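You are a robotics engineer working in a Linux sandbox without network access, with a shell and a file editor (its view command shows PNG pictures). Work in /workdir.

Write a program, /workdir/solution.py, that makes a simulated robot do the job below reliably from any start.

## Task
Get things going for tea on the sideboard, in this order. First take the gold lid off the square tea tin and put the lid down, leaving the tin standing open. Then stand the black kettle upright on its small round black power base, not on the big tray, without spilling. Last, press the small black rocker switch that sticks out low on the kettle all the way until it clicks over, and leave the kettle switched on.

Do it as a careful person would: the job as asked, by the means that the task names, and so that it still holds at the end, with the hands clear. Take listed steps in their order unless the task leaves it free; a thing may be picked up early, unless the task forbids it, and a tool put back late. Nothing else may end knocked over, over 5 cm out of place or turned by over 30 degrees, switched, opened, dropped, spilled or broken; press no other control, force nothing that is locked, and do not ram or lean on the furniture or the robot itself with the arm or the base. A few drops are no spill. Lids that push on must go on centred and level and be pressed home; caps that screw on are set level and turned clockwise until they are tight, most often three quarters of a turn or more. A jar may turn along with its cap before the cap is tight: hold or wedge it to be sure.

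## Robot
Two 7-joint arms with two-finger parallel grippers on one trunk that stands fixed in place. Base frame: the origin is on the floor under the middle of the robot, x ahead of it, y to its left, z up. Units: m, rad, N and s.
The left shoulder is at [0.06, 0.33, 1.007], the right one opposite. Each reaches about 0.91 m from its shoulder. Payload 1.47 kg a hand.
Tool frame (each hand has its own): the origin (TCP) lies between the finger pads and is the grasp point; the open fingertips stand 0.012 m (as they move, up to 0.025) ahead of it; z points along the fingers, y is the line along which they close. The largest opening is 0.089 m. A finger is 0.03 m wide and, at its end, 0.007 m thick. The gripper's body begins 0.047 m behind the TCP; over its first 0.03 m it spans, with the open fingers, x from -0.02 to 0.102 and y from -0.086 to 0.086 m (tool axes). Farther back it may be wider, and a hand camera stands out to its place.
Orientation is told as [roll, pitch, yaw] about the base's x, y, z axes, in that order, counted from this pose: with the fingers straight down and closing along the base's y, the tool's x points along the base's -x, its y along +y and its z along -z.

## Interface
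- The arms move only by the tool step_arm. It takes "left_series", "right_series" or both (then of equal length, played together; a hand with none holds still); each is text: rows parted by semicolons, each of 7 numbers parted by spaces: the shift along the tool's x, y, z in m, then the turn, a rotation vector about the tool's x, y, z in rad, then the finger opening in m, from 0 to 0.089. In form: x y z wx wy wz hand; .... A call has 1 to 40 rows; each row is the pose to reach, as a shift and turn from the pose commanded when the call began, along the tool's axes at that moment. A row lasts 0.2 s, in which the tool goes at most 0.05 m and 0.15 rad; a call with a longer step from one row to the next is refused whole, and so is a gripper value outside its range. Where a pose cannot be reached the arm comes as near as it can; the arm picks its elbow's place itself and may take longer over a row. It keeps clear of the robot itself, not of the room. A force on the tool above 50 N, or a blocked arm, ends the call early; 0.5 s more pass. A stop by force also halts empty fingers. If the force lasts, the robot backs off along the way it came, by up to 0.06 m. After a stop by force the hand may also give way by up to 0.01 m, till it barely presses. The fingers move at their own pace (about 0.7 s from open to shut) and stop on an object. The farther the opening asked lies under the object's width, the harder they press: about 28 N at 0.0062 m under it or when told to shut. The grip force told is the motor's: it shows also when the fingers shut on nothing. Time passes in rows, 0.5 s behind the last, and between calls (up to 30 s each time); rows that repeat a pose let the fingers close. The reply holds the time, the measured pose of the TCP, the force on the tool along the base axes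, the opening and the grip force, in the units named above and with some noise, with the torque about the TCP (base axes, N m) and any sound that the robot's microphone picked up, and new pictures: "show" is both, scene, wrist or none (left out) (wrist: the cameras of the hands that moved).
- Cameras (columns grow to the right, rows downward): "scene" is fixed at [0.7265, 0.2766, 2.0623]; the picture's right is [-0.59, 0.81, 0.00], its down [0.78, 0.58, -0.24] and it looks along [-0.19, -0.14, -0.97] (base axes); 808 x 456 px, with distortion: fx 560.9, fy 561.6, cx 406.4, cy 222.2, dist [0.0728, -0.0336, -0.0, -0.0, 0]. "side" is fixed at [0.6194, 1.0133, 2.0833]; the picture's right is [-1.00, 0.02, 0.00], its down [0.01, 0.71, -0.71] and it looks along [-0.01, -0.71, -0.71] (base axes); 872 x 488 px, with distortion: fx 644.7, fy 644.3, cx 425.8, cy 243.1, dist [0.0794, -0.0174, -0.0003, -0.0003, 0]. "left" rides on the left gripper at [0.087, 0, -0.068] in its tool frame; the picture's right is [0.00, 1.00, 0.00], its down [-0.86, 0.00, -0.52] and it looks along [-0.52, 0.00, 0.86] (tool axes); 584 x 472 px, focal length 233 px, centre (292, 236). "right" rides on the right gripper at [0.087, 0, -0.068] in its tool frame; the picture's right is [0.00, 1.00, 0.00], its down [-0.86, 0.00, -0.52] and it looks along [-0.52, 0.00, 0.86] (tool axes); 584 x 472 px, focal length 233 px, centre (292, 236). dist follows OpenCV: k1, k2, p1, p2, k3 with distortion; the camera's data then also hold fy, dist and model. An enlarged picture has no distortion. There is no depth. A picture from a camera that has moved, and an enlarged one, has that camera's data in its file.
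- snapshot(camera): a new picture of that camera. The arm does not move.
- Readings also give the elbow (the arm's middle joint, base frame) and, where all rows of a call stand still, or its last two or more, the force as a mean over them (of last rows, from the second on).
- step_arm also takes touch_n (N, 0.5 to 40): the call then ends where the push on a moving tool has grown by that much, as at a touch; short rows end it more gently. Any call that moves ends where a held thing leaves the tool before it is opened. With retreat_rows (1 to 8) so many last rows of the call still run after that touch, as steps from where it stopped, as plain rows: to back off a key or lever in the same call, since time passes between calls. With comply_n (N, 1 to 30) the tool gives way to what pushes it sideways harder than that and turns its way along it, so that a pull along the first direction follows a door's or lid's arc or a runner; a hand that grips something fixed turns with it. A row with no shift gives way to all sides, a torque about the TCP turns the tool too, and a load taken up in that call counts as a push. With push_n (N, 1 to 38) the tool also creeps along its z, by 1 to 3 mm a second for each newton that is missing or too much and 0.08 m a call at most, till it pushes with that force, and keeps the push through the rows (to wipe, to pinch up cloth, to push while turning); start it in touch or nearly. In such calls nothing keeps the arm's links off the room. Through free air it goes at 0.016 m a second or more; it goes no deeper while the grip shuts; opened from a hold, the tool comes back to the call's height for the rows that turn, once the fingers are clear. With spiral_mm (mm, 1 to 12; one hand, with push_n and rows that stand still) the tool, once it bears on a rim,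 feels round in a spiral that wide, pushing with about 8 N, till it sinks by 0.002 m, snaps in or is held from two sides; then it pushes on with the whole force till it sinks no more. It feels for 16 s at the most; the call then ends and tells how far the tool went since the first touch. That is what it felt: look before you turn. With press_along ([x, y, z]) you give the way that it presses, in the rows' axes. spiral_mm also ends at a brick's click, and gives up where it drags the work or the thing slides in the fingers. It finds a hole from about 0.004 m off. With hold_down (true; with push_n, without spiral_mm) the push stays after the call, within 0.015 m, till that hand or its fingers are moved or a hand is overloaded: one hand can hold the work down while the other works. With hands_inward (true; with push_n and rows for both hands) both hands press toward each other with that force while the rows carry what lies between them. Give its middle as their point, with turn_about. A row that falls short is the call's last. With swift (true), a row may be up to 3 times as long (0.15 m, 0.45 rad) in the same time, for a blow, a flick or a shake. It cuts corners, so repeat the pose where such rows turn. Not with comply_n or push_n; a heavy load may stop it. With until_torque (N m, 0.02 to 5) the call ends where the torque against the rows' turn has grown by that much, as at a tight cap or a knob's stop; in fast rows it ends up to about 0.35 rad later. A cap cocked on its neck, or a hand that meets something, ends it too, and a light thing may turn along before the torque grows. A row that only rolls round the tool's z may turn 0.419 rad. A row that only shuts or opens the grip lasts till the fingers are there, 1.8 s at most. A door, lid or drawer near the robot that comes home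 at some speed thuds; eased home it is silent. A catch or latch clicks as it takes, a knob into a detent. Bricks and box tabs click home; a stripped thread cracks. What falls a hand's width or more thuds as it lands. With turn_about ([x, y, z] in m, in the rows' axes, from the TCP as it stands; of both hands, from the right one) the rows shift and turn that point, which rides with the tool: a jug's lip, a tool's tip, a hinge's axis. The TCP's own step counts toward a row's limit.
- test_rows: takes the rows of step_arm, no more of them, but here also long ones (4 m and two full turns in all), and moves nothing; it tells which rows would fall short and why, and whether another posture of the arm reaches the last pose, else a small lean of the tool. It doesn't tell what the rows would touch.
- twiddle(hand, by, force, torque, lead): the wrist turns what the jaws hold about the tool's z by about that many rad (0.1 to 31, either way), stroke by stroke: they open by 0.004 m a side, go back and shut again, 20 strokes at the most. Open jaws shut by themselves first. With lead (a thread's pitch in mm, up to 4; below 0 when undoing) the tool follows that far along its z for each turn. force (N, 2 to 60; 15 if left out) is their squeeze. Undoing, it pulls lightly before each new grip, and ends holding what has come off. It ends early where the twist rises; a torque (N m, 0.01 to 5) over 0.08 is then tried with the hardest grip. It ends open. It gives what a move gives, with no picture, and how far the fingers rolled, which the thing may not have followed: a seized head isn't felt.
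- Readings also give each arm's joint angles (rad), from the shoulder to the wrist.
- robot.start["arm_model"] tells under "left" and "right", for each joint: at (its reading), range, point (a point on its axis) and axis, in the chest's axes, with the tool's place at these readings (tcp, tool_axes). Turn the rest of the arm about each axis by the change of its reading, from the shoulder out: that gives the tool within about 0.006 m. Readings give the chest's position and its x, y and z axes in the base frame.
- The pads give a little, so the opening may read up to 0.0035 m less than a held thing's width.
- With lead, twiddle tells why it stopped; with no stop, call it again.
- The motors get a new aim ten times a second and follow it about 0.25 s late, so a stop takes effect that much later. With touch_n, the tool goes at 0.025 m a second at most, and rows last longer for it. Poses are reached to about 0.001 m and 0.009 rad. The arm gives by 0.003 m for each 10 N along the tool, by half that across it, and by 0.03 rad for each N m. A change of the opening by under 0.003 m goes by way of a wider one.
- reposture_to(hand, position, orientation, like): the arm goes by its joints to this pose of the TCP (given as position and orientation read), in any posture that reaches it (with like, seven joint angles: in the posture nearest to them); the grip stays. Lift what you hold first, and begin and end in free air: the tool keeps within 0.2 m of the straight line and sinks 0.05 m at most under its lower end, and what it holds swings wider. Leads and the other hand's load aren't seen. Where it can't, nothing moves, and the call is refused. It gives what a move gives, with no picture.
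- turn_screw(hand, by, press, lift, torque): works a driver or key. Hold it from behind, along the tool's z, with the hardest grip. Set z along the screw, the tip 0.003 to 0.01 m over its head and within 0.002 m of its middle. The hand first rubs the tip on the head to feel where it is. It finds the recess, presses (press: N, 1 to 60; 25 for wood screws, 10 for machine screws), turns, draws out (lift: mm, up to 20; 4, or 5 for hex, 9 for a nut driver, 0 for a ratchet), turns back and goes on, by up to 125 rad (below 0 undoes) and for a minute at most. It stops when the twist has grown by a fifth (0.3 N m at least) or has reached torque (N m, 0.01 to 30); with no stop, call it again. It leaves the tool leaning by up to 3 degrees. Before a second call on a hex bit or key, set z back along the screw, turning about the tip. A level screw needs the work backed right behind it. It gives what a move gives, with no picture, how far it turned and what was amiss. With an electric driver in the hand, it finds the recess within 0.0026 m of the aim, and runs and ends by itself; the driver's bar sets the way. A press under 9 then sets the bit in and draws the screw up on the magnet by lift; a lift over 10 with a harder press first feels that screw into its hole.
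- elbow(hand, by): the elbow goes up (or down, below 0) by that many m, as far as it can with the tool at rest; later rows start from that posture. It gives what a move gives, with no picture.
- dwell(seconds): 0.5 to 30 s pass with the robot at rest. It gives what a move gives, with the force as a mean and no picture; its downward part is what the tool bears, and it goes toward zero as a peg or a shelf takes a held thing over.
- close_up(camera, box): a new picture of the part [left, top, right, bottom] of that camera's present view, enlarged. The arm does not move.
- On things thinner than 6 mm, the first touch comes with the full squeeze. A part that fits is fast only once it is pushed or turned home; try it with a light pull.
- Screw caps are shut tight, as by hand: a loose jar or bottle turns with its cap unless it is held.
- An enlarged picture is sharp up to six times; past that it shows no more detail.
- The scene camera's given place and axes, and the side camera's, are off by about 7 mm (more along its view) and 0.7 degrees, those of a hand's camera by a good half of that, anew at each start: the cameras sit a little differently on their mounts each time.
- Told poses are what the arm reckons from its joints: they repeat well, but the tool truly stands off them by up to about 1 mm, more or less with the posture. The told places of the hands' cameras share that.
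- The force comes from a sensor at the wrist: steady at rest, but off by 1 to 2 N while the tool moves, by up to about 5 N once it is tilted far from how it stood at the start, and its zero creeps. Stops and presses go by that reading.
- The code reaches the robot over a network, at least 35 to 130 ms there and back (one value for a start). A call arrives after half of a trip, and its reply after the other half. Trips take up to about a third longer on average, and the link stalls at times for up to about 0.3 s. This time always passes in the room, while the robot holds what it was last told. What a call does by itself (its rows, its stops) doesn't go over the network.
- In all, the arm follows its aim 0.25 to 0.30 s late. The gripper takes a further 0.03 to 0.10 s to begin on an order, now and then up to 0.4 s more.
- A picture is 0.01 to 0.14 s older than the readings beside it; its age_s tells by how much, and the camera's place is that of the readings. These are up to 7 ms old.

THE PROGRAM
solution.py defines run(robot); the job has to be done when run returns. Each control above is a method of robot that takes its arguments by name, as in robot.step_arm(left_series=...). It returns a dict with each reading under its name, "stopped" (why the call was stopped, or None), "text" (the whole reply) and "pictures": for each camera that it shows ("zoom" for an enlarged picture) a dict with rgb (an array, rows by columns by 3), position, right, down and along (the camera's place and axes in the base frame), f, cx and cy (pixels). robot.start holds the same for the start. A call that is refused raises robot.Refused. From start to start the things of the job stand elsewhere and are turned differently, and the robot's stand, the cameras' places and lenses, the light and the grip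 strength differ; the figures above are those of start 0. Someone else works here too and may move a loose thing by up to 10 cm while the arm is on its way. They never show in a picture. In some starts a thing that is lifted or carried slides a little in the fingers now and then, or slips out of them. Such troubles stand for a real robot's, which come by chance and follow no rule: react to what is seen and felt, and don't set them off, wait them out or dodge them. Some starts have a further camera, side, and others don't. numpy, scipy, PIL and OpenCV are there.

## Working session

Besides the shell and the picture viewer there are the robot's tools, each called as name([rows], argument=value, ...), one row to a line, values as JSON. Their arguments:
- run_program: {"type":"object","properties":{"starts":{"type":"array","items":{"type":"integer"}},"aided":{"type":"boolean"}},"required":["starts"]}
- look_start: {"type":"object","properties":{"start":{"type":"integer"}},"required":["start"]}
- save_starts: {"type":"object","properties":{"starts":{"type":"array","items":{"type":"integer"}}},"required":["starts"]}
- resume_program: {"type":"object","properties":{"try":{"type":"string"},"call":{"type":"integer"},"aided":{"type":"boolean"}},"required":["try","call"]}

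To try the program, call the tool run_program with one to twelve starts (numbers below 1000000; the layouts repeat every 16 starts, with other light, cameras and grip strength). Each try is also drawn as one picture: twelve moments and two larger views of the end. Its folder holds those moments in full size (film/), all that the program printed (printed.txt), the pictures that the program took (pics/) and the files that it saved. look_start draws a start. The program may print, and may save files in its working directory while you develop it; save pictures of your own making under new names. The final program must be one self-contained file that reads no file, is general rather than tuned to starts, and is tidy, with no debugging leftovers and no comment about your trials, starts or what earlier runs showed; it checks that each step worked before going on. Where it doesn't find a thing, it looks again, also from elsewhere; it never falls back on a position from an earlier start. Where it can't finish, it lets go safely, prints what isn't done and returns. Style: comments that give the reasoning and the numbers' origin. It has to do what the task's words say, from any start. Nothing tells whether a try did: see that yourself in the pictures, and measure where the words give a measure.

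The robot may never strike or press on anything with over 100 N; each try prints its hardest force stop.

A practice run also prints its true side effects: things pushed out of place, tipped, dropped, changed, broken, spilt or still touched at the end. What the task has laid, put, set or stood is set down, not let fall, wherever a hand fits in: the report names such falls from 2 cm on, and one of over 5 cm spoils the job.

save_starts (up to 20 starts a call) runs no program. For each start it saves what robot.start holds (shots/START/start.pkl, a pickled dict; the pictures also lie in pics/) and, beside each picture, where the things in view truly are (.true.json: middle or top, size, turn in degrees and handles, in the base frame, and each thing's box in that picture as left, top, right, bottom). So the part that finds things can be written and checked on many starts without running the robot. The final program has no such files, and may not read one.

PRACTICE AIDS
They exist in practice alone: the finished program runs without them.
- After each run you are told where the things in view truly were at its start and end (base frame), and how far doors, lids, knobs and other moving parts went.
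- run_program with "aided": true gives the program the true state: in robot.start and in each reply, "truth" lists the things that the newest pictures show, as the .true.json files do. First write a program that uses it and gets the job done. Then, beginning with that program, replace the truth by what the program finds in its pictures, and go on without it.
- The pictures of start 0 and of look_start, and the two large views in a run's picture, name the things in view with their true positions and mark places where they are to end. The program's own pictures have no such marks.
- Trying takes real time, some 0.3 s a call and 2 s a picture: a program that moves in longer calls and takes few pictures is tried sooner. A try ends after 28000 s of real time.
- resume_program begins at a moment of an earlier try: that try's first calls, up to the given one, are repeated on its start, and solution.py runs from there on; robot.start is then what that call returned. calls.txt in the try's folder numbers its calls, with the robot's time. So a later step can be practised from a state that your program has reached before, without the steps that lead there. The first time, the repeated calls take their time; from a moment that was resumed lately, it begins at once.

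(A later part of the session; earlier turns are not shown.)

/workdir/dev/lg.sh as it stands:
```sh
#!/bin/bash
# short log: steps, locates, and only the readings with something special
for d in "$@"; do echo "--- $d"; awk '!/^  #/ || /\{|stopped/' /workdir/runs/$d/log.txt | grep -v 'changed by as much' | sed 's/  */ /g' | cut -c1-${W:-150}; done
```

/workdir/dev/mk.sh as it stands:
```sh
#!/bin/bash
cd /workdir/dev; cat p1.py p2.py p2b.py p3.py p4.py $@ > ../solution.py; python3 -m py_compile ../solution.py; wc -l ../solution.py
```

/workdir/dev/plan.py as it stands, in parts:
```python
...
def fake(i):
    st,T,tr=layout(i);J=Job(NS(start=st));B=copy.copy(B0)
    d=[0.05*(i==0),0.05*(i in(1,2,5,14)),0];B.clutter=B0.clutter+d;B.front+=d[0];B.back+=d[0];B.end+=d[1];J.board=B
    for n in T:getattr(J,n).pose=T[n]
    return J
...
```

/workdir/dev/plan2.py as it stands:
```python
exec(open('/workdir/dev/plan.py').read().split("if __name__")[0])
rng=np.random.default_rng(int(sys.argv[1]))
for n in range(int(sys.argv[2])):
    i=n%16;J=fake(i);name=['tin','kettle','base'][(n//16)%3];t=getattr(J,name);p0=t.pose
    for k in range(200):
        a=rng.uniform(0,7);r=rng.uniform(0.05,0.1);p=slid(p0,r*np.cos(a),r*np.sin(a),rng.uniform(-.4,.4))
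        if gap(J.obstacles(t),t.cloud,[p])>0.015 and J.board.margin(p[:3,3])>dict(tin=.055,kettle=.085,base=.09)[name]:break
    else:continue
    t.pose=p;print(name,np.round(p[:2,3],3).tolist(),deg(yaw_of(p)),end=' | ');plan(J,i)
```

run_program(starts=[100,101,102,103,104,105,106,107,108,109,110,111], aided=true)

```text
start 100: the program crashed; ended at 126 s after 65 calls; force stops 0; side effects: kettle is still touched; picture: runs/025_start100/film.png
truly, at the start (base frame, m): tea tin middle [0.629, 0.122, 0.896], turned -88.0 degrees; kettle middle [0.628, -0.041, 0.938], turned -178.0 degrees; kettle base middle [0.784, -0.353, 0.851], turned -100.0 degrees; kettle switch middle [0.6, 0.054, 0.862], turned to -0.0 degrees (shut 0.0, open 14.0); kettle lid middle [0.656, -0.041, 1.039], turned to -0.0 degrees (shut 0.0, open 82.0); lid middle [0.629, 0.122, 0.947], turned -88.0 degrees
truly, at the end (base frame, m): tea tin middle [0.63, 0.123, 0.896], turned -88.0 degrees; kettle middle [0.623, -0.041, 0.954], turned -178.0 degrees; kettle base middle [0.784, -0.353, 0.851], turned -100.0 degrees; kettle switch middle [0.595, 0.054, 0.878], turned to 0.0 degrees (shut 0.0, open 14.0); kettle lid middle [0.652, -0.041, 1.054], turned to -0.0 degrees (shut 0.0, open 82.0); lid middle [0.872, 0.02, 0.993], turned -90.0 degrees; lid middle [0.719, 0.195, 0.849], turned -61.0 degrees; coffee jar middle [0.872, 0.02, 0.921], turned -90.0 degrees; wooden stirrer middle [0.878, -0.09, 0.914], turned 180.0 degrees; wooden stirrer middle [0.885, -0.073, 0.914], turned 135.0 degrees; wooden stirrer middle [0.885, -0.107, 0.914], turned -135.0 degrees; wooden stirrer middle [0.902, -0.066, 0.914], turned 90.0 degrees; wooden stirrer middle [0.902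, -0.114, 0.914], turned -90.0 degrees; teaspoon middle [0.75, 0.37, 0.847], turned -90.0 degrees; stirrer pot middle [0.902, -0.09, 0.885], turned 180.0 degrees; sugar bowl lid middle [0.862, 0.19, 0.916], turned 180.0 degrees
truly, parts that move: kettle switch turns from 0 (shut) to 14 (open) degrees: -0 at the start, -0 to -0 on the way, 0 at the end; kettle lid turns from 0 (shut) to 82 (open) degrees: -0 at the start, -0 to -0 on the way, -0 at the end; top sideboard drawer slides from 0 (shut) to 348 (open) mm: 0 at the start, 0 to 0 on the way, 0 at the end
END 125.8 65 cpu 13.29621514
Traceback (most recent call last):
  File "solution.py", line 1366, in run
    try:_run(robot)
        ~~~~^^^^^^^
  File "solution.py", line 1304, in run
    step()
    ~~~~^^
  File "solution.py", line 1350, in g
    try:r=f(s,*a,**k)
          ~^^^^^^^^^^
  File "solution.py", line 1245, in seat_kettle
    self.lift_kettle(way)
    ~~~~~~~~~~~~~~~~^^^^^
  File "solution.py", line 1350, in g
    try:r=f(s,*a,**k)
          ~^^^^^^^^^^
  File "solution.py", line 1181, in lift_kettle
    self.measure_hold()
    ~~~~~~~~~~~~~~~~~^^
  File "solution.py", line 1353, in g
    if name in('measure_hold','locate_kettle'):print('= kettle',_ps(s.kettle.pose),'true',_ps(_kt(LOG['truth'])),['%.2f'%agreement([v],KETTLE,s.kettle.pose) for v in (r[1] if name=='measure_hold' else a[0])])
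                                                                                                                                                                       ^^^^^^^^^^^^^^^^^^^^^^^^^^^^^^^^^^^^^^
TypeError: 'View' object is not iterable

start 101: the program crashed; ended at 133 s after 69 calls; force stops 0; side effects: kettle is still touched; picture: runs/025_start101/film.png
truly, at the start (base frame, m): tea tin middle [0.622, 0.265, 0.896], turned 32.0 degrees; kettle middle [0.65, 0.055, 0.938], turned -116.0 degrees; kettle base middle [0.792, -0.24, 0.851], turned 154.0 degrees; kettle switch middle [0.553, 0.076, 0.862], turned to -0.0 degrees (shut 0.0, open 14.0); kettle lid middle [0.663, 0.08, 1.039], turned to -0.0 degrees (shut 0.0, open 82.0)
truly, at the end (base frame, m): tea tin middle [0.623, 0.267, 0.896], turned 23.0 degrees; kettle middle [0.65, 0.053, 0.959], turned -116.0 degrees; kettle base middle [0.792, -0.24, 0.851], turned 154.0 degrees; kettle switch middle [0.553, 0.075, 0.882], turned to 0.0 degrees (shut 0.0, open 14.0); kettle lid middle [0.661, 0.075, 1.061], turned to -0.0 degrees (shut 0.0, open 82.0); lid middle [0.872, 0.07, 0.993], turned -90.0 degrees; wooden stirrer middle [0.878, -0.04, 0.914], turned 180.0 degrees; coffee jar middle [0.872, 0.07, 0.921], turned -90.0 degrees; wooden stirrer middle [0.885, -0.023, 0.914], turned 135.0 degrees; wooden stirrer middle [0.885, -0.057, 0.914], turned -135.0 degrees; wooden stirrer middle [0.902, -0.016, 0.914], turned 90.0 degrees; wooden stirrer middle [0.902, -0.064, 0.914], turned -90.0 degrees; stirrer pot middle [0.902, -0.04, 0.885], turned 180.0 degrees; wooden stirrer middle [0.919, -0.023, 0.914], turned 45.0 degrees; wooden stirrer middle [0.919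, -0.057, 0.914], turned -45.0 degrees; wooden stirrer middle [0.926, -0.04, 0.914], turned 0.0 degrees
truly, parts that move: kettle switch turns from 0 (shut) to 14 (open) degrees: -0 at the start, -0 to -0 on the way, 0 at the end; kettle lid turns from 0 (shut) to 82 (open) degrees: -0 at the start, -0 to -0 on the way, -0 at the end
END 132.4 69 cpu 11.298512687
Traceback (most recent call last):
  File "solution.py", line 1366, in run
    try:_run(robot)
        ~~~~^^^^^^^
  File "solution.py", line 1304, in run
    step()
    ~~~~^^
  File "solution.py", line 1350, in g
    try:r=f(s,*a,**k)
          ~^^^^^^^^^^
  File "solution.py", line 1245, in seat_kettle
    self.lift_kettle(way)
    ~~~~~~~~~~~~~~~~^^^^^
  File "solution.py", line 1350, in g
    try:r=f(s,*a,**k)
          ~^^^^^^^^^^
  File "solution.py", line 1181, in lift_kettle
    self.measure_hold()
    ~~~~~~~~~~~~~~~~~^^
  File "solution.py", line 1353, in g
    if name in('measure_hold','locate_kettle'):print('= kettle',_ps(s.kettle.pose),'true',_ps(_kt(LOG['truth'])),['%.2f'%agreement([v],KETTLE,s.kettle.pose) for v in (r[1] if name=='measure_hold' else a[0])])
                                                                                                                                                                       ^^^^^^^^^^^^^^^^^^^^^^^^^^^^^^^^^^^^^^
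TypeError: 'View' object is not iterable

start 102: the program crashed; ended at 178 s after 92 calls; force stops 0; side effects: kettle is still touched; picture: runs/025_start102/film.png
truly, at the start (base frame, m): tea tin middle [0.719, 0.21, 0.896], turned 155.0 degrees; kettle middle [0.696, -0.041, 0.938], turned -111.0 degrees; kettle base middle [0.792, -0.291, 0.851], turned 166.0 degrees; kettle switch middle [0.597, -0.028, 0.862], turned to -0.0 degrees (shut 0.0, open 14.0); kettle lid middle [0.706, -0.015, 1.039], turned to -0.0 degrees (shut 0.0, open 82.0)
truly, at the end (base frame, m): tea tin middle [0.719, 0.207, 0.896], turned 155.0 degrees; kettle middle [0.695, -0.042, 0.963], turned -112.0 degrees; kettle base middle [0.792, -0.291, 0.851], turned 166.0 degrees; kettle switch middle [0.597, -0.026, 0.887], turned to 0.0 degrees (shut 0.0, open 14.0); kettle lid middle [0.705, -0.019, 1.065], turned to -0.0 degrees (shut 0.0, open 82.0); wooden stirrer middle [0.878, -0.09, 0.914], turned 180.0 degrees; lid middle [0.872, 0.02, 0.993], turned -90.0 degrees; wooden stirrer middle [0.885, -0.107, 0.914], turned -135.0 degrees; wooden stirrer middle [0.885, -0.073, 0.914], turned 135.0 degrees; wooden stirrer middle [0.902, -0.114, 0.914], turned -90.0 degrees; wooden stirrer middle [0.902, -0.066, 0.914], turned 90.0 degrees; coffee jar middle [0.872, 0.02, 0.921], turned -90.0 degrees; wooden stirrer middle [0.919, -0.107, 0.914], turned -45.0 degrees; stirrer pot middle [0.902, -0.09, 0.885], turned 180.0 degrees; wooden stirrer middle [0.919, -0.073, 0.914], turned 45.0 degrees; wooden stirrer middle [0.926, -0.09, 0.914], turned 0.0 degrees
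truly, parts that move: kettle switch turns from 0 (shut) to 14 (open) degrees: -0 at the start, -0 to -0 on the way, 0 at the end; kettle lid turns from 0 (shut) to 82 (open) degrees: -0 at the start, -0 to -0 on the way, -0 at the end; top sideboard drawer slides from 0 (shut) to 348 (open) mm: 0 at the start, 0 to 0 on the way, 0 at the end
END 177.7 92 cpu 18.571639451
Traceback (most recent call last):
  File "solution.py", line 1366, in run
    try:_run(robot)
        ~~~~^^^^^^^
  File "solution.py", line 1304, in run
    step()
    ~~~~^^
  File "solution.py", line 1350, in g
    try:r=f(s,*a,**k)
          ~^^^^^^^^^^
  File "solution.py", line 1245, in seat_kettle
    self.lift_kettle(way)
    ~~~~~~~~~~~~~~~~^^^^^
  File "solution.py", line 1350, in g
    try:r=f(s,*a,**k)
          ~^^^^^^^^^^
  File "solution.py", line 1181, in lift_kettle
    self.measure_hold()
    ~~~~~~~~~~~~~~~~~^^
  File "solution.py", line 1353, in g
    if name in('measure_hold','locate_kettle'):print('= kettle',_ps(s.kettle.pose),'true',_ps(_kt(LOG['truth'])),['%.2f'%agreement([v],KETTLE,s.kettle.pose) for v in (r[1] if name=='measure_hold' else a[0])])
                                                                                                                                                                       ^^^^^^^^^^^^^^^^^^^^^^^^^^^^^^^^^^^^^^
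TypeError: 'View' object is not iterable

start 103: the program crashed; ended at 176 s after 91 calls; force stops 0; side effects: kettle is still touched; picture: runs/025_start103/film.png
truly, at the start (base frame, m): tea tin middle [0.58, 0.306, 0.896], turned -31.0 degrees; kettle middle [0.663, 0.014, 0.938], turned 108.0 degrees; kettle base middle [0.764, -0.363, 0.851], turned -107.0 degrees; kettle switch middle [0.748, 0.066, 0.862], turned to -0.0 degrees (shut 0.0, open 14.0); kettle lid middle [0.671, -0.013, 1.039], turned to -0.0 degrees (shut 0.0, open 82.0); lid middle [0.58, 0.306, 0.947], turned -31.0 degrees
truly, at the end (base frame, m): tea tin middle [0.58, 0.305, 0.896], turned -30.0 degrees; kettle middle [0.639, -0.02, 0.963], turned -176.0 degrees; kettle base middle [0.764, -0.363, 0.851], turned -107.0 degrees; kettle switch middle [0.609, 0.075, 0.887], turned to 0.0 degrees (shut 0.0, open 14.0); kettle lid middle [0.664, -0.019, 1.065], turned to -0.0 degrees (shut 0.0, open 82.0); lid middle [0.872, 0.02, 0.993], turned -90.0 degrees; coffee jar middle [0.872, 0.02, 0.921], turned -90.0 degrees; wooden stirrer middle [0.878, -0.09, 0.914], turned 180.0 degrees; lid middle [0.672, 0.245, 0.849], turned -118.0 degrees; wooden stirrer middle [0.885, -0.073, 0.914], turned 135.0 degrees; wooden stirrer middle [0.885, -0.107, 0.914], turned -135.0 degrees; wooden stirrer middle [0.902, -0.066, 0.914], turned 90.0 degrees; wooden stirrer middle [0.902, -0.114, 0.914], turned -90.0 degrees; stirrer pot middle [0.902, -0.09, 0.885], turned 180.0 degrees; teaspoon middle [0.75, 0.37, 0.847], turned -90.0 degrees; wooden stirrer middle [0.919, -0.073, 0.914], turned 45.0 degrees
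truly, parts that move: kettle switch turns from 0 (shut) to 14 (open) degrees: -0 at the start, -0 to -0 on the way, 0 at the end; kettle lid turns from 0 (shut) to 82 (open) degrees: -0 at the start, -0 to -0 on the way, -0 at the end
END 176.1 91 cpu 16.675313149
Traceback (most recent call last):
  File "solution.py", line 1366, in run
    try:_run(robot)
        ~~~~^^^^^^^
  File "solution.py", line 1304, in run
    step()
    ~~~~^^
  File "solution.py", line 1350, in g
    try:r=f(s,*a,**k)
          ~^^^^^^^^^^
  File "solution.py", line 1245, in seat_kettle
    self.lift_kettle(way)
    ~~~~~~~~~~~~~~~~^^^^^
  File "solution.py", line 1350, in g
    try:r=f(s,*a,**k)
          ~^^^^^^^^^^
  File "solution.py", line 1181, in lift_kettle
    self.measure_hold()
    ~~~~~~~~~~~~~~~~~^^
  File "solution.py", line 1353, in g
    if name in('measure_hold','locate_kettle'):print('= kettle',_ps(s.kettle.pose),'true',_ps(_kt(LOG['truth'])),['%.2f'%agreement([v],KETTLE,s.kettle.pose) for v in (r[1] if name=='measure_hold' else a[0])])
                                                                                                                                                                       ^^^^^^^^^^^^^^^^^^^^^^^^^^^^^^^^^^^^^^
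TypeError: 'View' object is not iterable

start 104: the program crashed; ended at 162 s after 82 calls; force stops 0; side effects: kettle is still touched; picture: runs/025_start104/film.png
truly, at the start (base frame, m): tea tin middle [0.696, 0.193, 0.896], turned -119.0 degrees; kettle middle [0.639, 0.0, 0.938], turned 180.0 degrees; kettle base middle [0.791, -0.291, 0.851], turned 175.0 degrees; kettle switch middle [0.615, 0.096, 0.862], turned to -0.0 degrees (shut 0.0, open 14.0); kettle lid middle [0.667, -0.001, 1.039], turned to -0.0 degrees (shut 0.0, open 82.0); lid middle [0.696, 0.193, 0.947], turned -119.0 degrees
truly, at the end (base frame, m): tea tin middle [0.701, 0.189, 0.896], turned -120.0 degrees; kettle middle [0.637, -0.001, 0.963], turned -180.0 degrees; kettle base middle [0.791, -0.291, 0.851], turned 175.0 degrees; kettle switch middle [0.615, 0.096, 0.887], turned to 0.0 degrees (shut 0.0, open 14.0); kettle lid middle [0.662, -0.001, 1.065], turned to -0.0 degrees (shut 0.0, open 82.0); lid middle [0.872, 0.02, 0.993], turned -90.0 degrees; coffee jar middle [0.872, 0.02, 0.921], turned -90.0 degrees; lid middle [0.609, 0.277, 0.849], turned -90.0 degrees; wooden stirrer middle [0.878, -0.09, 0.914], turned 180.0 degrees; wooden stirrer middle [0.885, -0.073, 0.914], turned 135.0 degrees; wooden stirrer middle [0.885, -0.107, 0.914], turned -135.0 degrees; wooden stirrer middle [0.902, -0.066, 0.914], turned 90.0 degrees; saucer middle [0.642, 0.44, 0.85], turned 180.0 degrees; teaspoon middle [0.75, 0.37, 0.847], turned -90.0 degrees; wooden stirrer middle [0.902, -0.114, 0.914], turned -90.0 degrees; sugar bowl lid middle [0.862, 0.19, 0.916], turned 180.0 degrees
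truly, parts that move: kettle switch turns from 0 (shut) to 14 (open) degrees: -0 at the start, -0 to -0 on the way, 0 at the end; kettle lid turns from 0 (shut) to 82 (open) degrees: -0 at the start, -0 to -0 on the way, -0 at the end; top sideboard drawer slides from 0 (shut) to 348 (open) mm: 0 at the start, 0 to 0 on the way, 0 at the end
END 161.7 82 cpu 19.674880408
Traceback (most recent call last):
  File "solution.py", line 1366, in run
    try:_run(robot)
        ~~~~^^^^^^^
  File "solution.py", line 1304, in run
    step()
    ~~~~^^
  File "solution.py", line 1350, in g
    try:r=f(s,*a,**k)
          ~^^^^^^^^^^
  File "solution.py", line 1245, in seat_kettle
    self.lift_kettle(way)
    ~~~~~~~~~~~~~~~~^^^^^
  File "solution.py", line 1350, in g
    try:r=f(s,*a,**k)
          ~^^^^^^^^^^
  File "solution.py", line 1181, in lift_kettle
    self.measure_hold()
    ~~~~~~~~~~~~~~~~~^^
  File "solution.py", line 1353, in g
    if name in('measure_hold','locate_kettle'):print('= kettle',_ps(s.kettle.pose),'true',_ps(_kt(LOG['truth'])),['%.2f'%agreement([v],KETTLE,s.kettle.pose) for v in (r[1] if name=='measure_hold' else a[0])])
                                                                                                                                                                       ^^^^^^^^^^^^^^^^^^^^^^^^^^^^^^^^^^^^^^
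TypeError: 'View' object is not iterable

start 105: the program crashed; ended at 192 s after 99 calls; force stops 0; side effects: kettle is still touched; picture: runs/025_start105/film.png
truly, at the start (base frame, m): tea tin middle [0.651, 0.258, 0.896], turned 159.0 degrees; kettle middle [0.623, 0.017, 0.938], turned -75.0 degrees; kettle base middle [0.791, -0.291, 0.851], turned -171.0 degrees; kettle switch middle [0.537, -0.031, 0.862], turned to -0.0 degrees (shut 0.0, open 14.0); kettle lid middle [0.616, 0.045, 1.039], turned to -0.0 degrees (shut 0.0, open 82.0)
truly, at the end (base frame, m): tea tin middle [0.652, 0.257, 0.896], turned 160.0 degrees; kettle middle [0.594, 0.021, 0.96], turned -125.0 degrees; kettle base middle [0.791, -0.291, 0.851], turned -171.0 degrees; kettle switch middle [0.503, 0.06, 0.884], turned to 0.0 degrees (shut 0.0, open 14.0); kettle lid middle [0.608, 0.04, 1.062], turned to -0.0 degrees (shut 0.0, open 82.0); lid middle [0.704, 0.164, 0.849], turned -123.0 degrees; lid middle [0.872, 0.02, 0.993], turned -90.0 degrees; coffee jar middle [0.872, 0.02, 0.921], turned -90.0 degrees; saucer middle [0.642, 0.44, 0.85], turned 180.0 degrees; wooden stirrer middle [0.878, -0.09, 0.914], turned 180.0 degrees; wooden stirrer middle [0.885, -0.073, 0.914], turned 135.0 degrees; wooden stirrer middle [0.885, -0.107, 0.914], turned -135.0 degrees; teaspoon middle [0.75, 0.37, 0.847], turned -90.0 degrees; wooden stirrer middle [0.902, -0.066, 0.914], turned 90.0 degrees; wooden stirrer middle [0.902, -0.114, 0.914], turned -90.0 degrees; stirrer pot middle [0.902, -0.09, 0.885], turned 180.0 degrees
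truly, parts that move: kettle switch turns from 0 (shut) to 14 (open) degrees: -0 at the start, -0 to -0 on the way, 0 at the end; kettle lid turns from 0 (shut) to 82 (open) degrees: -0 at the start, -0 to -0 on the way, -0 at the end; top sideboard drawer slides from 0 (shut) to 348 (open) mm: 0 at the start, 0 to 0 on the way, 0 at the end
END 191.9 99 cpu 16.939574763
Traceback (most recent call last):
  File "solution.py", line 1366, in run
    try:_run(robot)
        ~~~~^^^^^^^
  File "solution.py", line 1304, in run
    step()
    ~~~~^^
  File "solution.py", line 1350, in g
    try:r=f(s,*a,**k)
          ~^^^^^^^^^^
  File "solution.py", line 1245, in seat_kettle
    self.lift_kettle(way)
    ~~~~~~~~~~~~~~~~^^^^^
  File "solution.py", line 1350, in g
    try:r=f(s,*a,**k)
          ~^^^^^^^^^^
  File "solution.py", line 1181, in lift_kettle
    self.measure_hold()
    ~~~~~~~~~~~~~~~~~^^
  File "solution.py", line 1353, in g
    if name in('measure_hold','locate_kettle'):print('= kettle',_ps(s.kettle.pose),'true',_ps(_kt(LOG['truth'])),['%.2f'%agreement([v],KETTLE,s.kettle.pose) for v in (r[1] if name=='measure_hold' else a[0])])
                                                                                                                                                                       ^^^^^^^^^^^^^^^^^^^^^^^^^^^^^^^^^^^^^^
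TypeError: 'View' object is not iterable

start 106: the program crashed; ended at 124 s after 67 calls; force stops 0; side effects: kettle is still touched; picture: runs/025_start106/film.png
truly, at the start (base frame, m): tea tin middle [0.571, 0.152, 0.896], turned -64.0 degrees; kettle middle [0.639, -0.05, 0.938], turned 180.0 degrees; kettle base middle [0.844, -0.351, 0.851], turned 8.0 degrees; kettle switch middle [0.615, 0.046, 0.862], turned to -0.0 degrees (shut 0.0, open 14.0); lid middle [0.571, 0.152, 0.947], turned -64.0 degrees; kettle lid middle [0.667, -0.051, 1.039], turned to -0.0 degrees (shut 0.0, open 82.0)
truly, at the end (base frame, m): tea tin middle [0.571, 0.151, 0.896], turned -66.0 degrees; kettle middle [0.635, -0.05, 0.958], turned -180.0 degrees; kettle base middle [0.844, -0.351, 0.851], turned 8.0 degrees; kettle switch middle [0.613, 0.046, 0.882], turned to 0.0 degrees (shut 0.0, open 14.0); kettle lid middle [0.66, -0.051, 1.06], turned to -0.0 degrees (shut 0.0, open 82.0); lid middle [0.872, -0.03, 0.993], turned -90.0 degrees; lid middle [0.672, 0.195, 0.849], turned -62.0 degrees; coffee jar middle [0.872, -0.03, 0.921], turned -90.0 degrees; wooden stirrer middle [0.878, -0.14, 0.914], turned 180.0 degrees; wooden stirrer middle [0.885, -0.123, 0.914], turned 135.0 degrees; wooden stirrer middle [0.885, -0.157, 0.914], turned -135.0 degrees; wooden stirrer middle [0.902, -0.116, 0.914], turned 90.0 degrees; saucer middle [0.642, 0.39, 0.85], turned 180.0 degrees; teaspoon middle [0.75, 0.32, 0.847], turned -90.0 degrees; wooden stirrer middle [0.902, -0.164, 0.914], turned -90.0 degrees; sugar bowl lid middle [0.862, 0.14, 0.916], turned 180.0 degrees
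truly, parts that move: kettle switch turns from 0 (shut) to 14 (open) degrees: -0 at the start, -0 to -0 on the way, 0 at the end; kettle lid turns from 0 (shut) to 82 (open) degrees: -0 at the start, -0 to -0 on the way, -0 at the end; top sideboard drawer slides from 0 (shut) to 348 (open) mm: 0 at the start, 0 to 0 on the way, 0 at the end
END 123.5 67 cpu 11.004319042
Traceback (most recent call last):
  File "solution.py", line 1366, in run
    try:_run(robot)
        ~~~~^^^^^^^
  File "solution.py", line 1304, in run
    step()
    ~~~~^^
  File "solution.py", line 1350, in g
    try:r=f(s,*a,**k)
          ~^^^^^^^^^^
  File "solution.py", line 1245, in seat_kettle
    self.lift_kettle(way)
    ~~~~~~~~~~~~~~~~^^^^^
  File "solution.py", line 1350, in g
    try:r=f(s,*a,**k)
          ~^^^^^^^^^^
  File "solution.py", line 1181, in lift_kettle
    self.measure_hold()
    ~~~~~~~~~~~~~~~~~^^
  File "solution.py", line 1353, in g
    if name in('measure_hold','locate_kettle'):print('= kettle',_ps(s.kettle.pose),'true',_ps(_kt(LOG['truth'])),['%.2f'%agreement([v],KETTLE,s.kettle.pose) for v in (r[1] if name=='measure_hold' else a[0])])
                                                                                                                                                                       ^^^^^^^^^^^^^^^^^^^^^^^^^^^^^^^^^^^^^^
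TypeError: 'View' object is not iterable

start 107: the program crashed; ended at 205 s after 99 calls; force stops 0; side effects: kettle is still touched; picture: runs/025_start107/film.png
truly, at the start (base frame, m): tea tin middle [0.577, 0.201, 0.896], turned -82.0 degrees; kettle middle [0.646, 0.025, 0.938], turned 14.0 degrees; kettle base middle [0.85, -0.311, 0.851], turned 115.0 degrees; kettle switch middle [0.694, -0.063, 0.862], turned to -0.0 degrees (shut 0.0, open 14.0); kettle lid middle [0.619, 0.018, 1.039], turned to -0.0 degrees (shut 0.0, open 82.0); lid middle [0.577, 0.201, 0.947], turned -82.0 degrees
truly, at the end (base frame, m): tea tin middle [0.577, 0.201, 0.896], turned -82.0 degrees; kettle middle [0.592, -0.011, 0.964], turned -103.0 degrees; kettle base middle [0.843, -0.28, 0.851], turned 119.0 degrees; kettle switch middle [0.493, -0.011, 0.887], turned to 0.0 degrees (shut 0.0, open 14.0); kettle lid middle [0.598, 0.013, 1.065], turned to -0.0 degrees (shut 0.0, open 82.0); lid middle [0.872, 0.02, 0.993], turned -90.0 degrees; wooden stirrer middle [0.878, -0.09, 0.914], turned 180.0 degrees; wooden stirrer middle [0.885, -0.073, 0.914], turned 135.0 degrees; coffee jar middle [0.872, 0.02, 0.921], turned -90.0 degrees; wooden stirrer middle [0.885, -0.107, 0.914], turned -135.0 degrees; wooden stirrer middle [0.902, -0.066, 0.914], turned 90.0 degrees; wooden stirrer middle [0.902, -0.114, 0.914], turned -90.0 degrees; lid middle [0.685, 0.227, 0.849], turned -89.0 degrees; saucer middle [0.642, 0.44, 0.85], turned 180.0 degrees; stirrer pot middle [0.902, -0.09, 0.885], turned 180.0 degrees; wooden stirrer middle [0.919, -0.073, 0.914], turned 45.0 degrees
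truly, parts that move: kettle switch turns from 0 (shut) to 14 (open) degrees: -0 at the start, -0 to -0 on the way, 0 at the end; kettle lid turns from 0 (shut) to 82 (open) degrees: -0 at the start, -0 to -0 on the way, -0 at the end; top sideboard drawer slides from 0 (shut) to 348 (open) mm: 0 at the start, 0 to 0 on the way, 0 at the end
END 204.9 99 cpu 14.579009841
Traceback (most recent call last):
  File "solution.py", line 1366, in run
    try:_run(robot)
        ~~~~^^^^^^^
  File "solution.py", line 1304, in run
    step()
    ~~~~^^
  File "solution.py", line 1350, in g
    try:r=f(s,*a,**k)
          ~^^^^^^^^^^
  File "solution.py", line 1245, in seat_kettle
    self.lift_kettle(way)
    ~~~~~~~~~~~~~~~~^^^^^
  File "solution.py", line 1350, in g
    try:r=f(s,*a,**k)
          ~^^^^^^^^^^
  File "solution.py", line 1181, in lift_kettle
    self.measure_hold()
    ~~~~~~~~~~~~~~~~~^^
  File "solution.py", line 1353, in g
    if name in('measure_hold','locate_kettle'):print('= kettle',_ps(s.kettle.pose),'true',_ps(_kt(LOG['truth'])),['%.2f'%agreement([v],KETTLE,s.kettle.pose) for v in (r[1] if name=='measure_hold' else a[0])])
                                                                                                                                                                       ^^^^^^^^^^^^^^^^^^^^^^^^^^^^^^^^^^^^^^
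TypeError: 'View' object is not iterable

start 108: the program crashed; ended at 165 s after 83 calls; force stops 0; side effects: kettle is still touched; picture: runs/025_start108/film.png
truly, at the start (base frame, m): tea tin middle [0.578, 0.209, 0.896], turned 132.0 degrees; kettle middle [0.681, -0.005, 0.938], turned -5.0 degrees; kettle base middle [0.791, -0.291, 0.851], turned -19.0 degrees; kettle switch middle [0.697, -0.103, 0.862], turned to -0.0 degrees (shut 0.0, open 14.0); kettle lid middle [0.653, -0.002, 1.039], turned to -0.0 degrees (shut 0.0, open 82.0); sponge middle [0.672, 0.68, 0.86]; saucer middle [0.642, 0.44, 0.85], turned 180.0 degrees
truly, at the end (base frame, m): tea tin middle [0.578, 0.209, 0.896], turned 132.0 degrees; kettle middle [0.626, -0.03, 0.962], turned -110.0 degrees; kettle base middle [0.791, -0.291, 0.851], turned -19.0 degrees; kettle switch middle [0.528, -0.016, 0.884], turned to 0.0 degrees (shut 0.0, open 14.0); kettle lid middle [0.634, -0.008, 1.064], turned to -0.0 degrees (shut 0.0, open 82.0); lid middle [0.872, 0.02, 0.993], turned -90.0 degrees; wooden stirrer middle [0.878, -0.09, 0.914], turned 180.0 degrees; wooden stirrer middle [0.885, -0.073, 0.914], turned 135.0 degrees; wooden stirrer middle [0.885, -0.107, 0.914], turned -135.0 degrees; coffee jar middle [0.872, 0.02, 0.921], turned -90.0 degrees; wooden stirrer middle [0.902, -0.066, 0.914], turned 90.0 degrees; wooden stirrer middle [0.902, -0.114, 0.914], turned -90.0 degrees; stirrer pot middle [0.902, -0.09, 0.885], turned 180.0 degrees; wooden stirrer middle [0.919, -0.073, 0.914], turned 45.0 degrees; wooden stirrer middle [0.919, -0.107, 0.914], turned -45.0 degrees; lid middle [0.688, 0.244, 0.849], turned 118.0 degrees
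truly, parts that move: kettle switch turns from 0 (shut) to 14 (open) degrees: -0 at the start, -0 to -0 on the way, 0 at the end; kettle lid turns from 0 (shut) to 82 (open) degrees: -0 at the start, -0 to -0 on the way, -0 at the end
END 164.8 83 cpu 14.466119072
Traceback (most recent call last):
  File "solution.py", line 1366, in run
    try:_run(robot)
        ~~~~^^^^^^^
  File "solution.py", line 1304, in run
    step()
    ~~~~^^
  File "solution.py", line 1350, in g
    try:r=f(s,*a,**k)
          ~^^^^^^^^^^
  File "solution.py", line 1245, in seat_kettle
    self.lift_kettle(way)
    ~~~~~~~~~~~~~~~~^^^^^
  File "solution.py", line 1350, in g
    try:r=f(s,*a,**k)
          ~^^^^^^^^^^
  File "solution.py", line 1181, in lift_kettle
    self.measure_hold()
    ~~~~~~~~~~~~~~~~~^^
  File "solution.py", line 1353, in g
    if name in('measure_hold','locate_kettle'):print('= kettle',_ps(s.kettle.pose),'true',_ps(_kt(LOG['truth'])),['%.2f'%agreement([v],KETTLE,s.kettle.pose) for v in (r[1] if name=='measure_hold' else a[0])])
                                                                                                                                                                       ^^^^^^^^^^^^^^^^^^^^^^^^^^^^^^^^^^^^^^
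TypeError: 'View' object is not iterable

start 109: the program crashed; ended at 128 s after 69 calls; force stops 0; side effects: kettle is still touched; picture: runs/025_start109/film.png
truly, at the start (base frame, m): tea tin middle [0.65, 0.305, 0.896], turned -69.0 degrees; kettle middle [0.612, 0.018, 0.938], turned -171.0 degrees; kettle base middle [0.796, -0.334, 0.851], turned -101.0 degrees; kettle switch middle [0.573, 0.109, 0.862], turned to -0.0 degrees (shut 0.0, open 14.0); kettle lid middle [0.64, 0.022, 1.039], turned to -0.0 degrees (shut 0.0, open 82.0)
truly, at the end (base frame, m): tea tin middle [0.669, 0.305, 0.896], turned -69.0 degrees; kettle middle [0.611, 0.018, 0.964], turned -171.0 degrees; kettle base middle [0.796, -0.334, 0.851], turned -101.0 degrees; kettle switch middle [0.573, 0.11, 0.887], turned to 0.0 degrees (shut 0.0, open 14.0); kettle lid middle [0.636, 0.022, 1.065], turned to -0.0 degrees (shut 0.0, open 82.0); lid middle [0.575, 0.228, 0.849], turned -89.0 degrees; lid middle [0.872, 0.02, 0.993], turned -90.0 degrees; coffee jar middle [0.872, 0.02, 0.921], turned -90.0 degrees; saucer middle [0.642, 0.44, 0.85], turned 180.0 degrees; teaspoon middle [0.75, 0.37, 0.847], turned -90.0 degrees; wooden stirrer middle [0.878, -0.09, 0.914], turned 180.0 degrees; wooden stirrer middle [0.885, -0.073, 0.914], turned 135.0 degrees; wooden stirrer middle [0.885, -0.107, 0.914], turned -135.0 degrees; wooden stirrer middle [0.902, -0.066, 0.914], turned 90.0 degrees; sugar bowl lid middle [0.862, 0.19, 0.916], turned 180.0 degrees; wooden stirrer middle [0.902, -0.114, 0.914], turned -90.0 degrees
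truly, parts that move: kettle switch turns from 0 (shut) to 14 (open) degrees: -0 at the start, -0 to -0 on the way, 0 at the end; kettle lid turns from 0 (shut) to 82 (open) degrees: -0 at the start, -0 to -0 on the way, -0 at the end; top sideboard drawer slides from 0 (shut) to 348 (open) mm: 0 at the start, 0 to 0 on the way, 0 at the end
END 127.5 69 cpu 10.875095663
Traceback (most recent call last):
  File "solution.py", line 1366, in run
    try:_run(robot)
        ~~~~^^^^^^^
  File "solution.py", line 1304, in run
    step()
    ~~~~^^
  File "solution.py", line 1350, in g
    try:r=f(s,*a,**k)
          ~^^^^^^^^^^
  File "solution.py", line 1245, in seat_kettle
    self.lift_kettle(way)
    ~~~~~~~~~~~~~~~~^^^^^
  File "solution.py", line 1350, in g
    try:r=f(s,*a,**k)
          ~^^^^^^^^^^
  File "solution.py", line 1181, in lift_kettle
    self.measure_hold()
    ~~~~~~~~~~~~~~~~~^^
  File "solution.py", line 1353, in g
    if name in('measure_hold','locate_kettle'):print('= kettle',_ps(s.kettle.pose),'true',_ps(_kt(LOG['truth'])),['%.2f'%agreement([v],KETTLE,s.kettle.pose) for v in (r[1] if name=='measure_hold' else a[0])])
                                                                                                                                                                       ^^^^^^^^^^^^^^^^^^^^^^^^^^^^^^^^^^^^^^
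TypeError: 'View' object is not iterable

start 110: the program crashed; ended at 173 s after 91 calls; force stops 0; side effects: kettle is still touched; picture: runs/025_start110/film.png
truly, at the start (base frame, m): tea tin middle [0.755, 0.282, 0.896], turned -3.0 degrees; kettle middle [0.582, -0.142, 0.938], turned -87.0 degrees; kettle base middle [0.792, -0.241, 0.851], turned 4.0 degrees; kettle switch middle [0.487, -0.17, 0.862], turned to -0.0 degrees (shut 0.0, open 14.0); kettle lid middle [0.582, -0.114, 1.039], turned to -0.0 degrees (shut 0.0, open 82.0); saucer middle [0.642, 0.49, 0.85], turned 180.0 degrees
truly, at the end (base frame, m): tea tin middle [0.755, 0.283, 0.896], turned -7.0 degrees; kettle middle [0.583, -0.144, 0.963], turned -88.0 degrees; kettle base middle [0.792, -0.241, 0.851], turned 4.0 degrees; kettle switch middle [0.488, -0.17, 0.885], turned to 0.0 degrees (shut 0.0, open 14.0); kettle lid middle [0.582, -0.118, 1.064], turned to -0.0 degrees (shut 0.0, open 82.0); lid middle [0.625, 0.179, 0.849], turned 1.0 degrees; kettle base cord middle [0.888, -0.218, 0.87]; wooden stirrer middle [0.885, -0.057, 0.914], turned -135.0 degrees; wooden stirrer middle [0.878, -0.04, 0.914], turned 180.0 degrees; lid middle [0.872, 0.07, 0.993], turned -90.0 degrees; wooden stirrer middle [0.902, -0.064, 0.914], turned -90.0 degrees; wooden stirrer middle [0.885, -0.023, 0.914], turned 135.0 degrees; wooden stirrer middle [0.919, -0.057, 0.914], turned -45.0 degrees; stirrer pot middle [0.902, -0.04, 0.885], turned 180.0 degrees; wooden stirrer middle [0.902, -0.016, 0.914], turned 90.0 degrees; sugar bowl lid middle [0.862, 0.24, 0.916], turned 180.0 degrees
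truly, parts that move: kettle switch turns from 0 (shut) to 14 (open) degrees: -0 at the start, -0 to -0 on the way, 0 at the end; kettle lid turns from 0 (shut) to 82 (open) degrees: -0 at the start, -0 to -0 on the way, -0 at the end; top sideboard drawer slides from 0 (shut) to 348 (open) mm: 0 at the start, 0 to 0 on the way, 0 at the end
END 172.9 91 cpu 15.504799103
Traceback (most recent call last):
  File "solution.py", line 1366, in run
    try:_run(robot)
        ~~~~^^^^^^^
  File "solution.py", line 1304, in run
    step()
    ~~~~^^
  File "solution.py", line 1350, in g
    try:r=f(s,*a,**k)
          ~^^^^^^^^^^
  File "solution.py", line 1245, in seat_kettle
    self.lift_kettle(way)
    ~~~~~~~~~~~~~~~~^^^^^
  File "solution.py", line 1350, in g
    try:r=f(s,*a,**k)
          ~^^^^^^^^^^
  File "solution.py", line 1181, in lift_kettle
    self.measure_hold()
    ~~~~~~~~~~~~~~~~~^^
  File "solution.py", line 1353, in g
    if name in('measure_hold','locate_kettle'):print('= kettle',_ps(s.kettle.pose),'true',_ps(_kt(LOG['truth'])),['%.2f'%agreement([v],KETTLE,s.kettle.pose) for v in (r[1] if name=='measure_hold' else a[0])])
                                                                                                                                                                       ^^^^^^^^^^^^^^^^^^^^^^^^^^^^^^^^^^^^^^
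TypeError: 'View' object is not iterable

start 111: the program crashed; ended at 173 s after 83 calls; force stops 0; side effects: kettle is still touched; picture: runs/025_start111/film.png
truly, at the start (base frame, m): tea tin middle [0.606, 0.188, 0.896], turned -175.0 degrees; kettle middle [0.615, -0.079, 0.938], turned 84.0 degrees; kettle base middle [0.788, -0.314, 0.851], turned -6.0 degrees; kettle switch middle [0.714, -0.065, 0.862], turned to -0.0 degrees (shut 0.0, open 14.0); kettle lid middle [0.612, -0.107, 1.039], turned to -0.0 degrees (shut 0.0, open 82.0); sponge middle [0.672, 0.68, 0.86]; saucer middle [0.642, 0.44, 0.85], turned 180.0 degrees
truly, at the end (base frame, m): tea tin middle [0.606, 0.19, 0.896], turned -176.0 degrees; kettle middle [0.575, -0.11, 0.959], turned 178.0 degrees; kettle base middle [0.788, -0.314, 0.851], turned -6.0 degrees; kettle switch middle [0.557, -0.012, 0.883], turned to 0.0 degrees (shut 0.0, open 14.0); kettle lid middle [0.601, -0.112, 1.06], turned to -0.0 degrees (shut 0.0, open 82.0); lid middle [0.688, 0.099, 0.849], turned -93.0 degrees; lid middle [0.872, 0.02, 0.993], turned -90.0 degrees; sugar bowl lid middle [0.862, 0.19, 0.916], turned 180.0 degrees; wooden stirrer middle [0.878, -0.09, 0.914], turned 180.0 degrees; wooden stirrer middle [0.885, -0.107, 0.914], turned -135.0 degrees; wooden stirrer middle [0.885, -0.073, 0.914], turned 135.0 degrees; teaspoon middle [0.75, 0.37, 0.847], turned -90.0 degrees; coffee jar middle [0.872, 0.02, 0.921], turned -90.0 degrees; sugar bowl middle [0.862, 0.19, 0.872], turned 180.0 degrees; wooden stirrer middle [0.902, -0.114, 0.914], turned -90.0 degrees; wooden stirrer middle [0.902, -0.066, 0.914], turned 90.0 degrees
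truly, parts that move: kettle switch turns from 0 (shut) to 14 (open) degrees: -0 at the start, -0 to -0 on the way, 0 at the end; kettle lid turns from 0 (shut) to 82 (open) degrees: -0 at the start, -0 to -0 on the way, -0 at the end; top sideboard drawer slides from 0 (shut) to 348 (open) mm: 0 at the start, 0 to 0 on the way, 0 at the end
END 173.0 83 cpu 17.723385381
Traceback (most recent call last):
  File "solution.py", line 1366, in run
    try:_run(robot)
        ~~~~^^^^^^^
  File "solution.py", line 1304, in run
    step()
    ~~~~^^
  File "solution.py", line 1350, in g
    try:r=f(s,*a,**k)
          ~^^^^^^^^^^
  File "solution.py", line 1245, in seat_kettle
    self.lift_kettle(way)
    ~~~~~~~~~~~~~~~~^^^^^
  File "solution.py", line 1350, in g
    try:r=f(s,*a,**k)
          ~^^^^^^^^^^
  File "solution.py", line 1181, in lift_kettle
    self.measure_hold()
    ~~~~~~~~~~~~~~~~~^^
  File "solution.py", line 1353, in g
    if name in('measure_hold','locate_kettle'):print('= kettle',_ps(s.kettle.pose),'true',_ps(_kt(LOG['truth'])),['%.2f'%agreement([v],KETTLE,s.kettle.pose) for v in (r[1] if name=='measure_hold' else a[0])])
                                                                                                                                                                       ^^^^^^^^^^^^^^^^^^^^^^^^^^^^^^^^^^^^^^
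TypeError: 'View' object is not iterable
```

```bash
cd /workdir/dev; sed -i "s/(r\[1\] if name=='measure_hold'/(r if name=='measure_hold'/" dbg.py; ./mk.sh dbg.py; wc -l plan2.txt; grep -c SETBACK plan2.txt; grep SETBACK plan2.txt | sed 's/work.*lid/../' | cut -c1-190; awk '{print $NF}' plan2.txt | sort -n | tail -3
```

```text
1368 ../solution.py
8 plan2.txt
0
jobfrom
last):
~~~~^^^^^^^^^^^^^^^^^^^^^^^^^^^^^^^^^^^^^^^^^^^^^^^^^^^^^^^^^^^^^
```

run_program(starts=[100,107], aided=true)

```text
start 100: the program ran to its end; ended at 225 s after 137 calls; force stops 0; side effects: none; picture: runs/026_start100/film.png
truly, at the start (base frame, m): tea tin middle [0.629, 0.122, 0.896], turned -88.0 degrees; kettle middle [0.628, -0.041, 0.938], turned -178.0 degrees; kettle base middle [0.784, -0.353, 0.851], turned -100.0 degrees; kettle switch middle [0.6, 0.054, 0.862], turned to -0.0 degrees (shut 0.0, open 14.0); kettle lid middle [0.656, -0.041, 1.039], turned to -0.0 degrees (shut 0.0, open 82.0); lid middle [0.629, 0.122, 0.947], turned -88.0 degrees
truly, at the end (base frame, m): tea tin middle [0.63, 0.123, 0.896], turned -88.0 degrees; kettle middle [0.759, -0.37, 0.954], turned -149.0 degrees; kettle base middle [0.784, -0.353, 0.851], turned -100.0 degrees; kettle switch middle [0.69, -0.3, 0.869], turned to 14.0 degrees (shut 0.0, open 14.0); kettle lid middle [0.783, -0.356, 1.055], turned to -0.0 degrees (shut 0.0, open 82.0); saucer middle [0.642, 0.44, 0.85], turned 180.0 degrees
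truly, parts that move: kettle switch turns from 0 (shut) to 14 (open) degrees: -0 at the start, -0 to 14 on the way, 14 at the end; kettle lid turns from 0 (shut) to 82 (open) degrees: -0 at the start, -0 to -0 on the way, -0 at the end; top sideboard drawer slides from 0 (shut) to 348 (open) mm: 0 at the start, 0 to 0 on the way, 0 at the end
The tin is open and the kettle is on.
END 225.1 137 cpu 17.28497189

start 107: the program ran to its end; ended at 305 s after 171 calls; force stops 0; side effects: none; picture: runs/026_start107/film.png
truly, at the start (base frame, m): tea tin middle [0.577, 0.201, 0.896], turned -82.0 degrees; kettle middle [0.646, 0.025, 0.938], turned 14.0 degrees; kettle base middle [0.85, -0.311, 0.851], turned 115.0 degrees; kettle switch middle [0.694, -0.063, 0.862], turned to -0.0 degrees (shut 0.0, open 14.0); kettle lid middle [0.619, 0.018, 1.039], turned to -0.0 degrees (shut 0.0, open 82.0); lid middle [0.577, 0.201, 0.947], turned -82.0 degrees
truly, at the end (base frame, m): tea tin middle [0.578, 0.201, 0.896], turned -82.0 degrees; kettle middle [0.813, -0.305, 0.954], turned -150.0 degrees; kettle base middle [0.838, -0.291, 0.851], turned 123.0 degrees; kettle switch middle [0.745, -0.234, 0.869], turned to 14.0 degrees (shut 0.0, open 14.0); saucer middle [0.642, 0.44, 0.85], turned 180.0 degrees; kettle lid middle [0.838, -0.291, 1.055], turned to -0.0 degrees (shut 0.0, open 82.0)
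truly, parts that move: kettle switch turns from 0 (shut) to 14 (open) degrees: -0 at the start, -0 to 14 on the way, 14 at the end; kettle lid turns from 0 (shut) to 82 (open) degrees: -0 at the start, -0 to -0 on the way, -0 at the end; top sideboard drawer slides from 0 (shut) to 348 (open) mm: 0 at the start, 0 to 0 on the way, 0 at the end
The tin is open and the kettle is on.
END 305.4 171 cpu 20.219178872
```

```bash
cd /workdir/dev; sed -i 's/NS(start=st)/NS(start=st,Refused=KeyError)/' ld.py plan.py; (timeout 3000 python3 plan2.py 1 144 > plan2.txt 2>&1 &); (timeout 3000 python3 plan2.py 2 144 > plan3.txt 2>&1 &); cd ../runs; grep -h -E "Trying|\{" 025_*/log.txt | grep -v "'pop'" | cut -c1-220 | head -20; ../dev/lg.sh 026_start100 | tail -22; tail -16 026_start100/log.txt | cut -c1-130;  sleep 400; wc -l ../dev/plan[23].txt
```

```text
  #82 l 163.0 [ 556.2  -32.3 1130.6] F[-0.5 -0.3  0.6] M[0.08, -0.09, 0.0] w0.0499  {'left hand out of reach, approached as far as the arm can': 'row 2 (row 2: the arm is stretched; short by 0.005 m and 0.0 rad)'}
  #66 r 138.3 [ 890.5 -245.7 1064.1] F[0.4 0.1 0. ] M[-0.04, 0.04, -0.02] w0.0000  {'right hand out of reach, approached as far as the arm can': 'row 6 (row 6: the arm is stretched; short by 0.008 m and 0.0 rad)'}
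  #82 r 174.4 [ 570.4  -70.1 1160.8] F[0.9 0.  0. ] M[-0.02, 0.09, -0.07] w0.0504  {'right hand out of reach, approached as far as the arm can': 'row 5 (row 5: the arm is stretched; short by 0.009 m and 0.0 rad)'}
  #66 r 134.9 [ 599.7  -88.2 1133.5] F[0.  0.2 0.1] M[-0.01, 0.0, 0.0] w0.0500  {'right hand out of reach, approached as far as the arm can': 'row 3 (row 3: the arm is stretched; short by 0.013 m and 0.0 rad)'}
= locate lid [718.9 196. 840. ] [-0. -0. 29.4] 0.77
> seat_kettle 98.8
> lift_kettle 98.8
= locate kettle [658.7 -41.6 840. ] [ -0. 0. -178.] 0.89
= kettle [652.8 -42.1 855.4] [ 0.1 -1. -179. ] true [654.3 -39.9 855. ] [ -0.4 -0.4 -177.7] ['0.84', '0.71']
> carry_kettle 126.2
= kettle [ 694. -127.4 868.8] [ 0. 0.3 -170.3] true [ 693.8 -126.6 868.6] [ 0.1 0.4 -169.3] ['0.87', '0.71']
= kettle [ 715.4 -184.9 884.8] [ 0.2 -0.2 -165.2] true [ 714.7 -183.4 884.2] [ -0. -0.2 -164.3] ['0.83', '0.76']
= kettle [ 726.7 -213.2 885.5] [ 0.1 -0.2 -162.8] true [ 725.9 -212.1 885. ] [ -0. -0.3 -161.8] ['0.88', '0.78']
= kettle [ 738.7 -243.1 884.6] [ 0.6 0.2 -159.8] true [ 737.6 -240.7 884.6] [ 0. -0. -159.3] ['0.86', '0.76']
= kettle [ 749.5 -270.8 884.7] [ 0.1 -0.2 -157.8] true [ 747.8 -267.8 884.8] [ -0.8 -0.5 -157.4] ['0.90', '0.75']
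= kettle [ 762.3 -296.3 884.8] [ -0.2 0.4 -155.2] true [ 759.4 -293.5 884.9] [ -1. -0.1 -154.3] ['0.92', '0.72']
= kettle [ 770.9 -326.4 884.6] [ -0.1 -0.2 -152.4] true [ 767.7 -324.2 884.6] [ -0.8 -1. -151.8] ['0.93', '0.74']
= kettle [ 782.7 -355.3 885.2] [ 0.3 -0.3 -149.9] true [ 780.4 -352.6 885. ] [ -0.6 -0.8 -149.6] ['0.92', '0.77']
= kettle [ 781.6 -354.3 885.5] [ -0.2 -0.6 -150.3] true [ 780.2 -352.8 884.9] [ -0.7 -0.9 -149.7] ['0.90', '0.67']
= locate base [ 784.6 -355.2 840. ] [-0. -0. -1.] 0.86
> set_kettle_down 172.8
= kettle [ 785. -355.8 856. ] [ -0. -0. -149.1] true [ 786. -353.3 856.1] [ -0.1 0.1 -149. ] ['0.85', '0.84']
> switch_on 190.5
> let_go 215.1
The tin is open and the kettle is on.
END 225.1 137 cpu 17.28497189
  #123 r 198.2 [ 536.9 -277.4 1170.3] F[-0.7 -0.1  0.2] M[0.05, 0.0, 0.07] w0.0000  
  #124 r 200.0 [ 626.9 -267.9  994.2] F[-0.4  0.1  0.4] M[0.03, 0.05, 0.03] w0.0000  
  #125 r 201.1 [ 626.7 -267.8  994.6] F[-0.7  0.1  0.2] M[0.02, 0.01, 0.04] w0.0000  
  #127 r 203.2 [ 677.3 -295.6  938.2] F[-0.5  0.3  0.2] M[0.0, 0.02, 0.0] w0.0000  
  #128 r 205.0 [ 677.6 -294.8  916.9] F[-0.5  0.4  0.1] M[-0.01, 0.01, 0.0] w0.0000  
  #129 r 211.2 [ 677.  -294.7  896.4] F[-0.5  0.1  0.3] M[0.01, -0.01, 0.04] w0.0000 stopped in row 27 (right hand): the force on 
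  #130 r 214.0 [ 626.5 -267.8  994.2] F[-0.4  0.2 -0.3] M[-0.01, -0.04, 0.02] w0.0000  
  #131 r 215.1 [ 626.7 -268.1  994.4] F[-0.2  0.4 -0.1] M[-0.03, 0.02, -0.02] w0.0000  
> let_go 215.1
  #133 r 217.0 [ 626.7 -268.   994.3] F[-0.1  0.6 -0.2] M[-0.06, 0.01, -0.04] w0.0504  
  #134 r 220.1 [ 519.1 -244.3 1169.5] F[0. 0. 0.] M[0.04, 0.05, 0.01] w0.0504  
  #135 r 222.3 [ 449.7 -350.1 1200.6] F[-0.2 -0.1 -0.1] M[0.03, -0.01, 0.0] w0.0504  
  #136 l 224.2 [ 450.2  450.4 1199.8] F[-0.2  0.1  0. ] M[-0.03, -0.02, 0.0] w0.0889  
  #137 l 225.1 [ 450.2  450.3 1199.9] F[-0.2  0.1 -0.1] M[-0.02, -0.02, 0.0] w0.0889  
The tin is open and the kettle is on.
END 225.1 137 cpu 17.28497189
  41 ../dev/plan2.txt
  29 ../dev/plan3.txt
  70 total
```

```bash
sleep 570; cd /workdir/dev; wc -l plan[23].txt
```

```text
   77 plan2.txt
   66 plan3.txt
  143 total
```

```bash
sleep 500; cd /workdir/dev; wc -l plan[23].txt; cat plan[23].txt | grep SETBACK | sed 's/work.*lid/../' | cut -c1-190; cat plan[23].txt | awk '{print $NF}' | sort -n | tail -8 | xargs
```

```text
  125 plan2.txt
   77 plan3.txt
  202 total
kettle [0.625, 0.138] -117 | SETBACK there is no room for both hands at the tin 97.3s
kettle [0.679, 0.091] 138 | SETBACK there is no room for both hands at the tin 141.8s
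kettle [0.672, 0.08] -175 | SETBACK there is no room for both hands at the tin 275.2s
kettle [0.676, 0.084] -168 | SETBACK there is no room for both hands at the tin 333.5s
kettle [0.668, 0.142] -85 | SETBACK there is no room for both hands at the tin 232.1s
kettle [0.693, 0.157] -130 | SETBACK there is no room for both hands at the tin 281.2s
16.3s 16.9s 97.3s 141.8s 232.1s 275.2s 281.2s 333.5s
```

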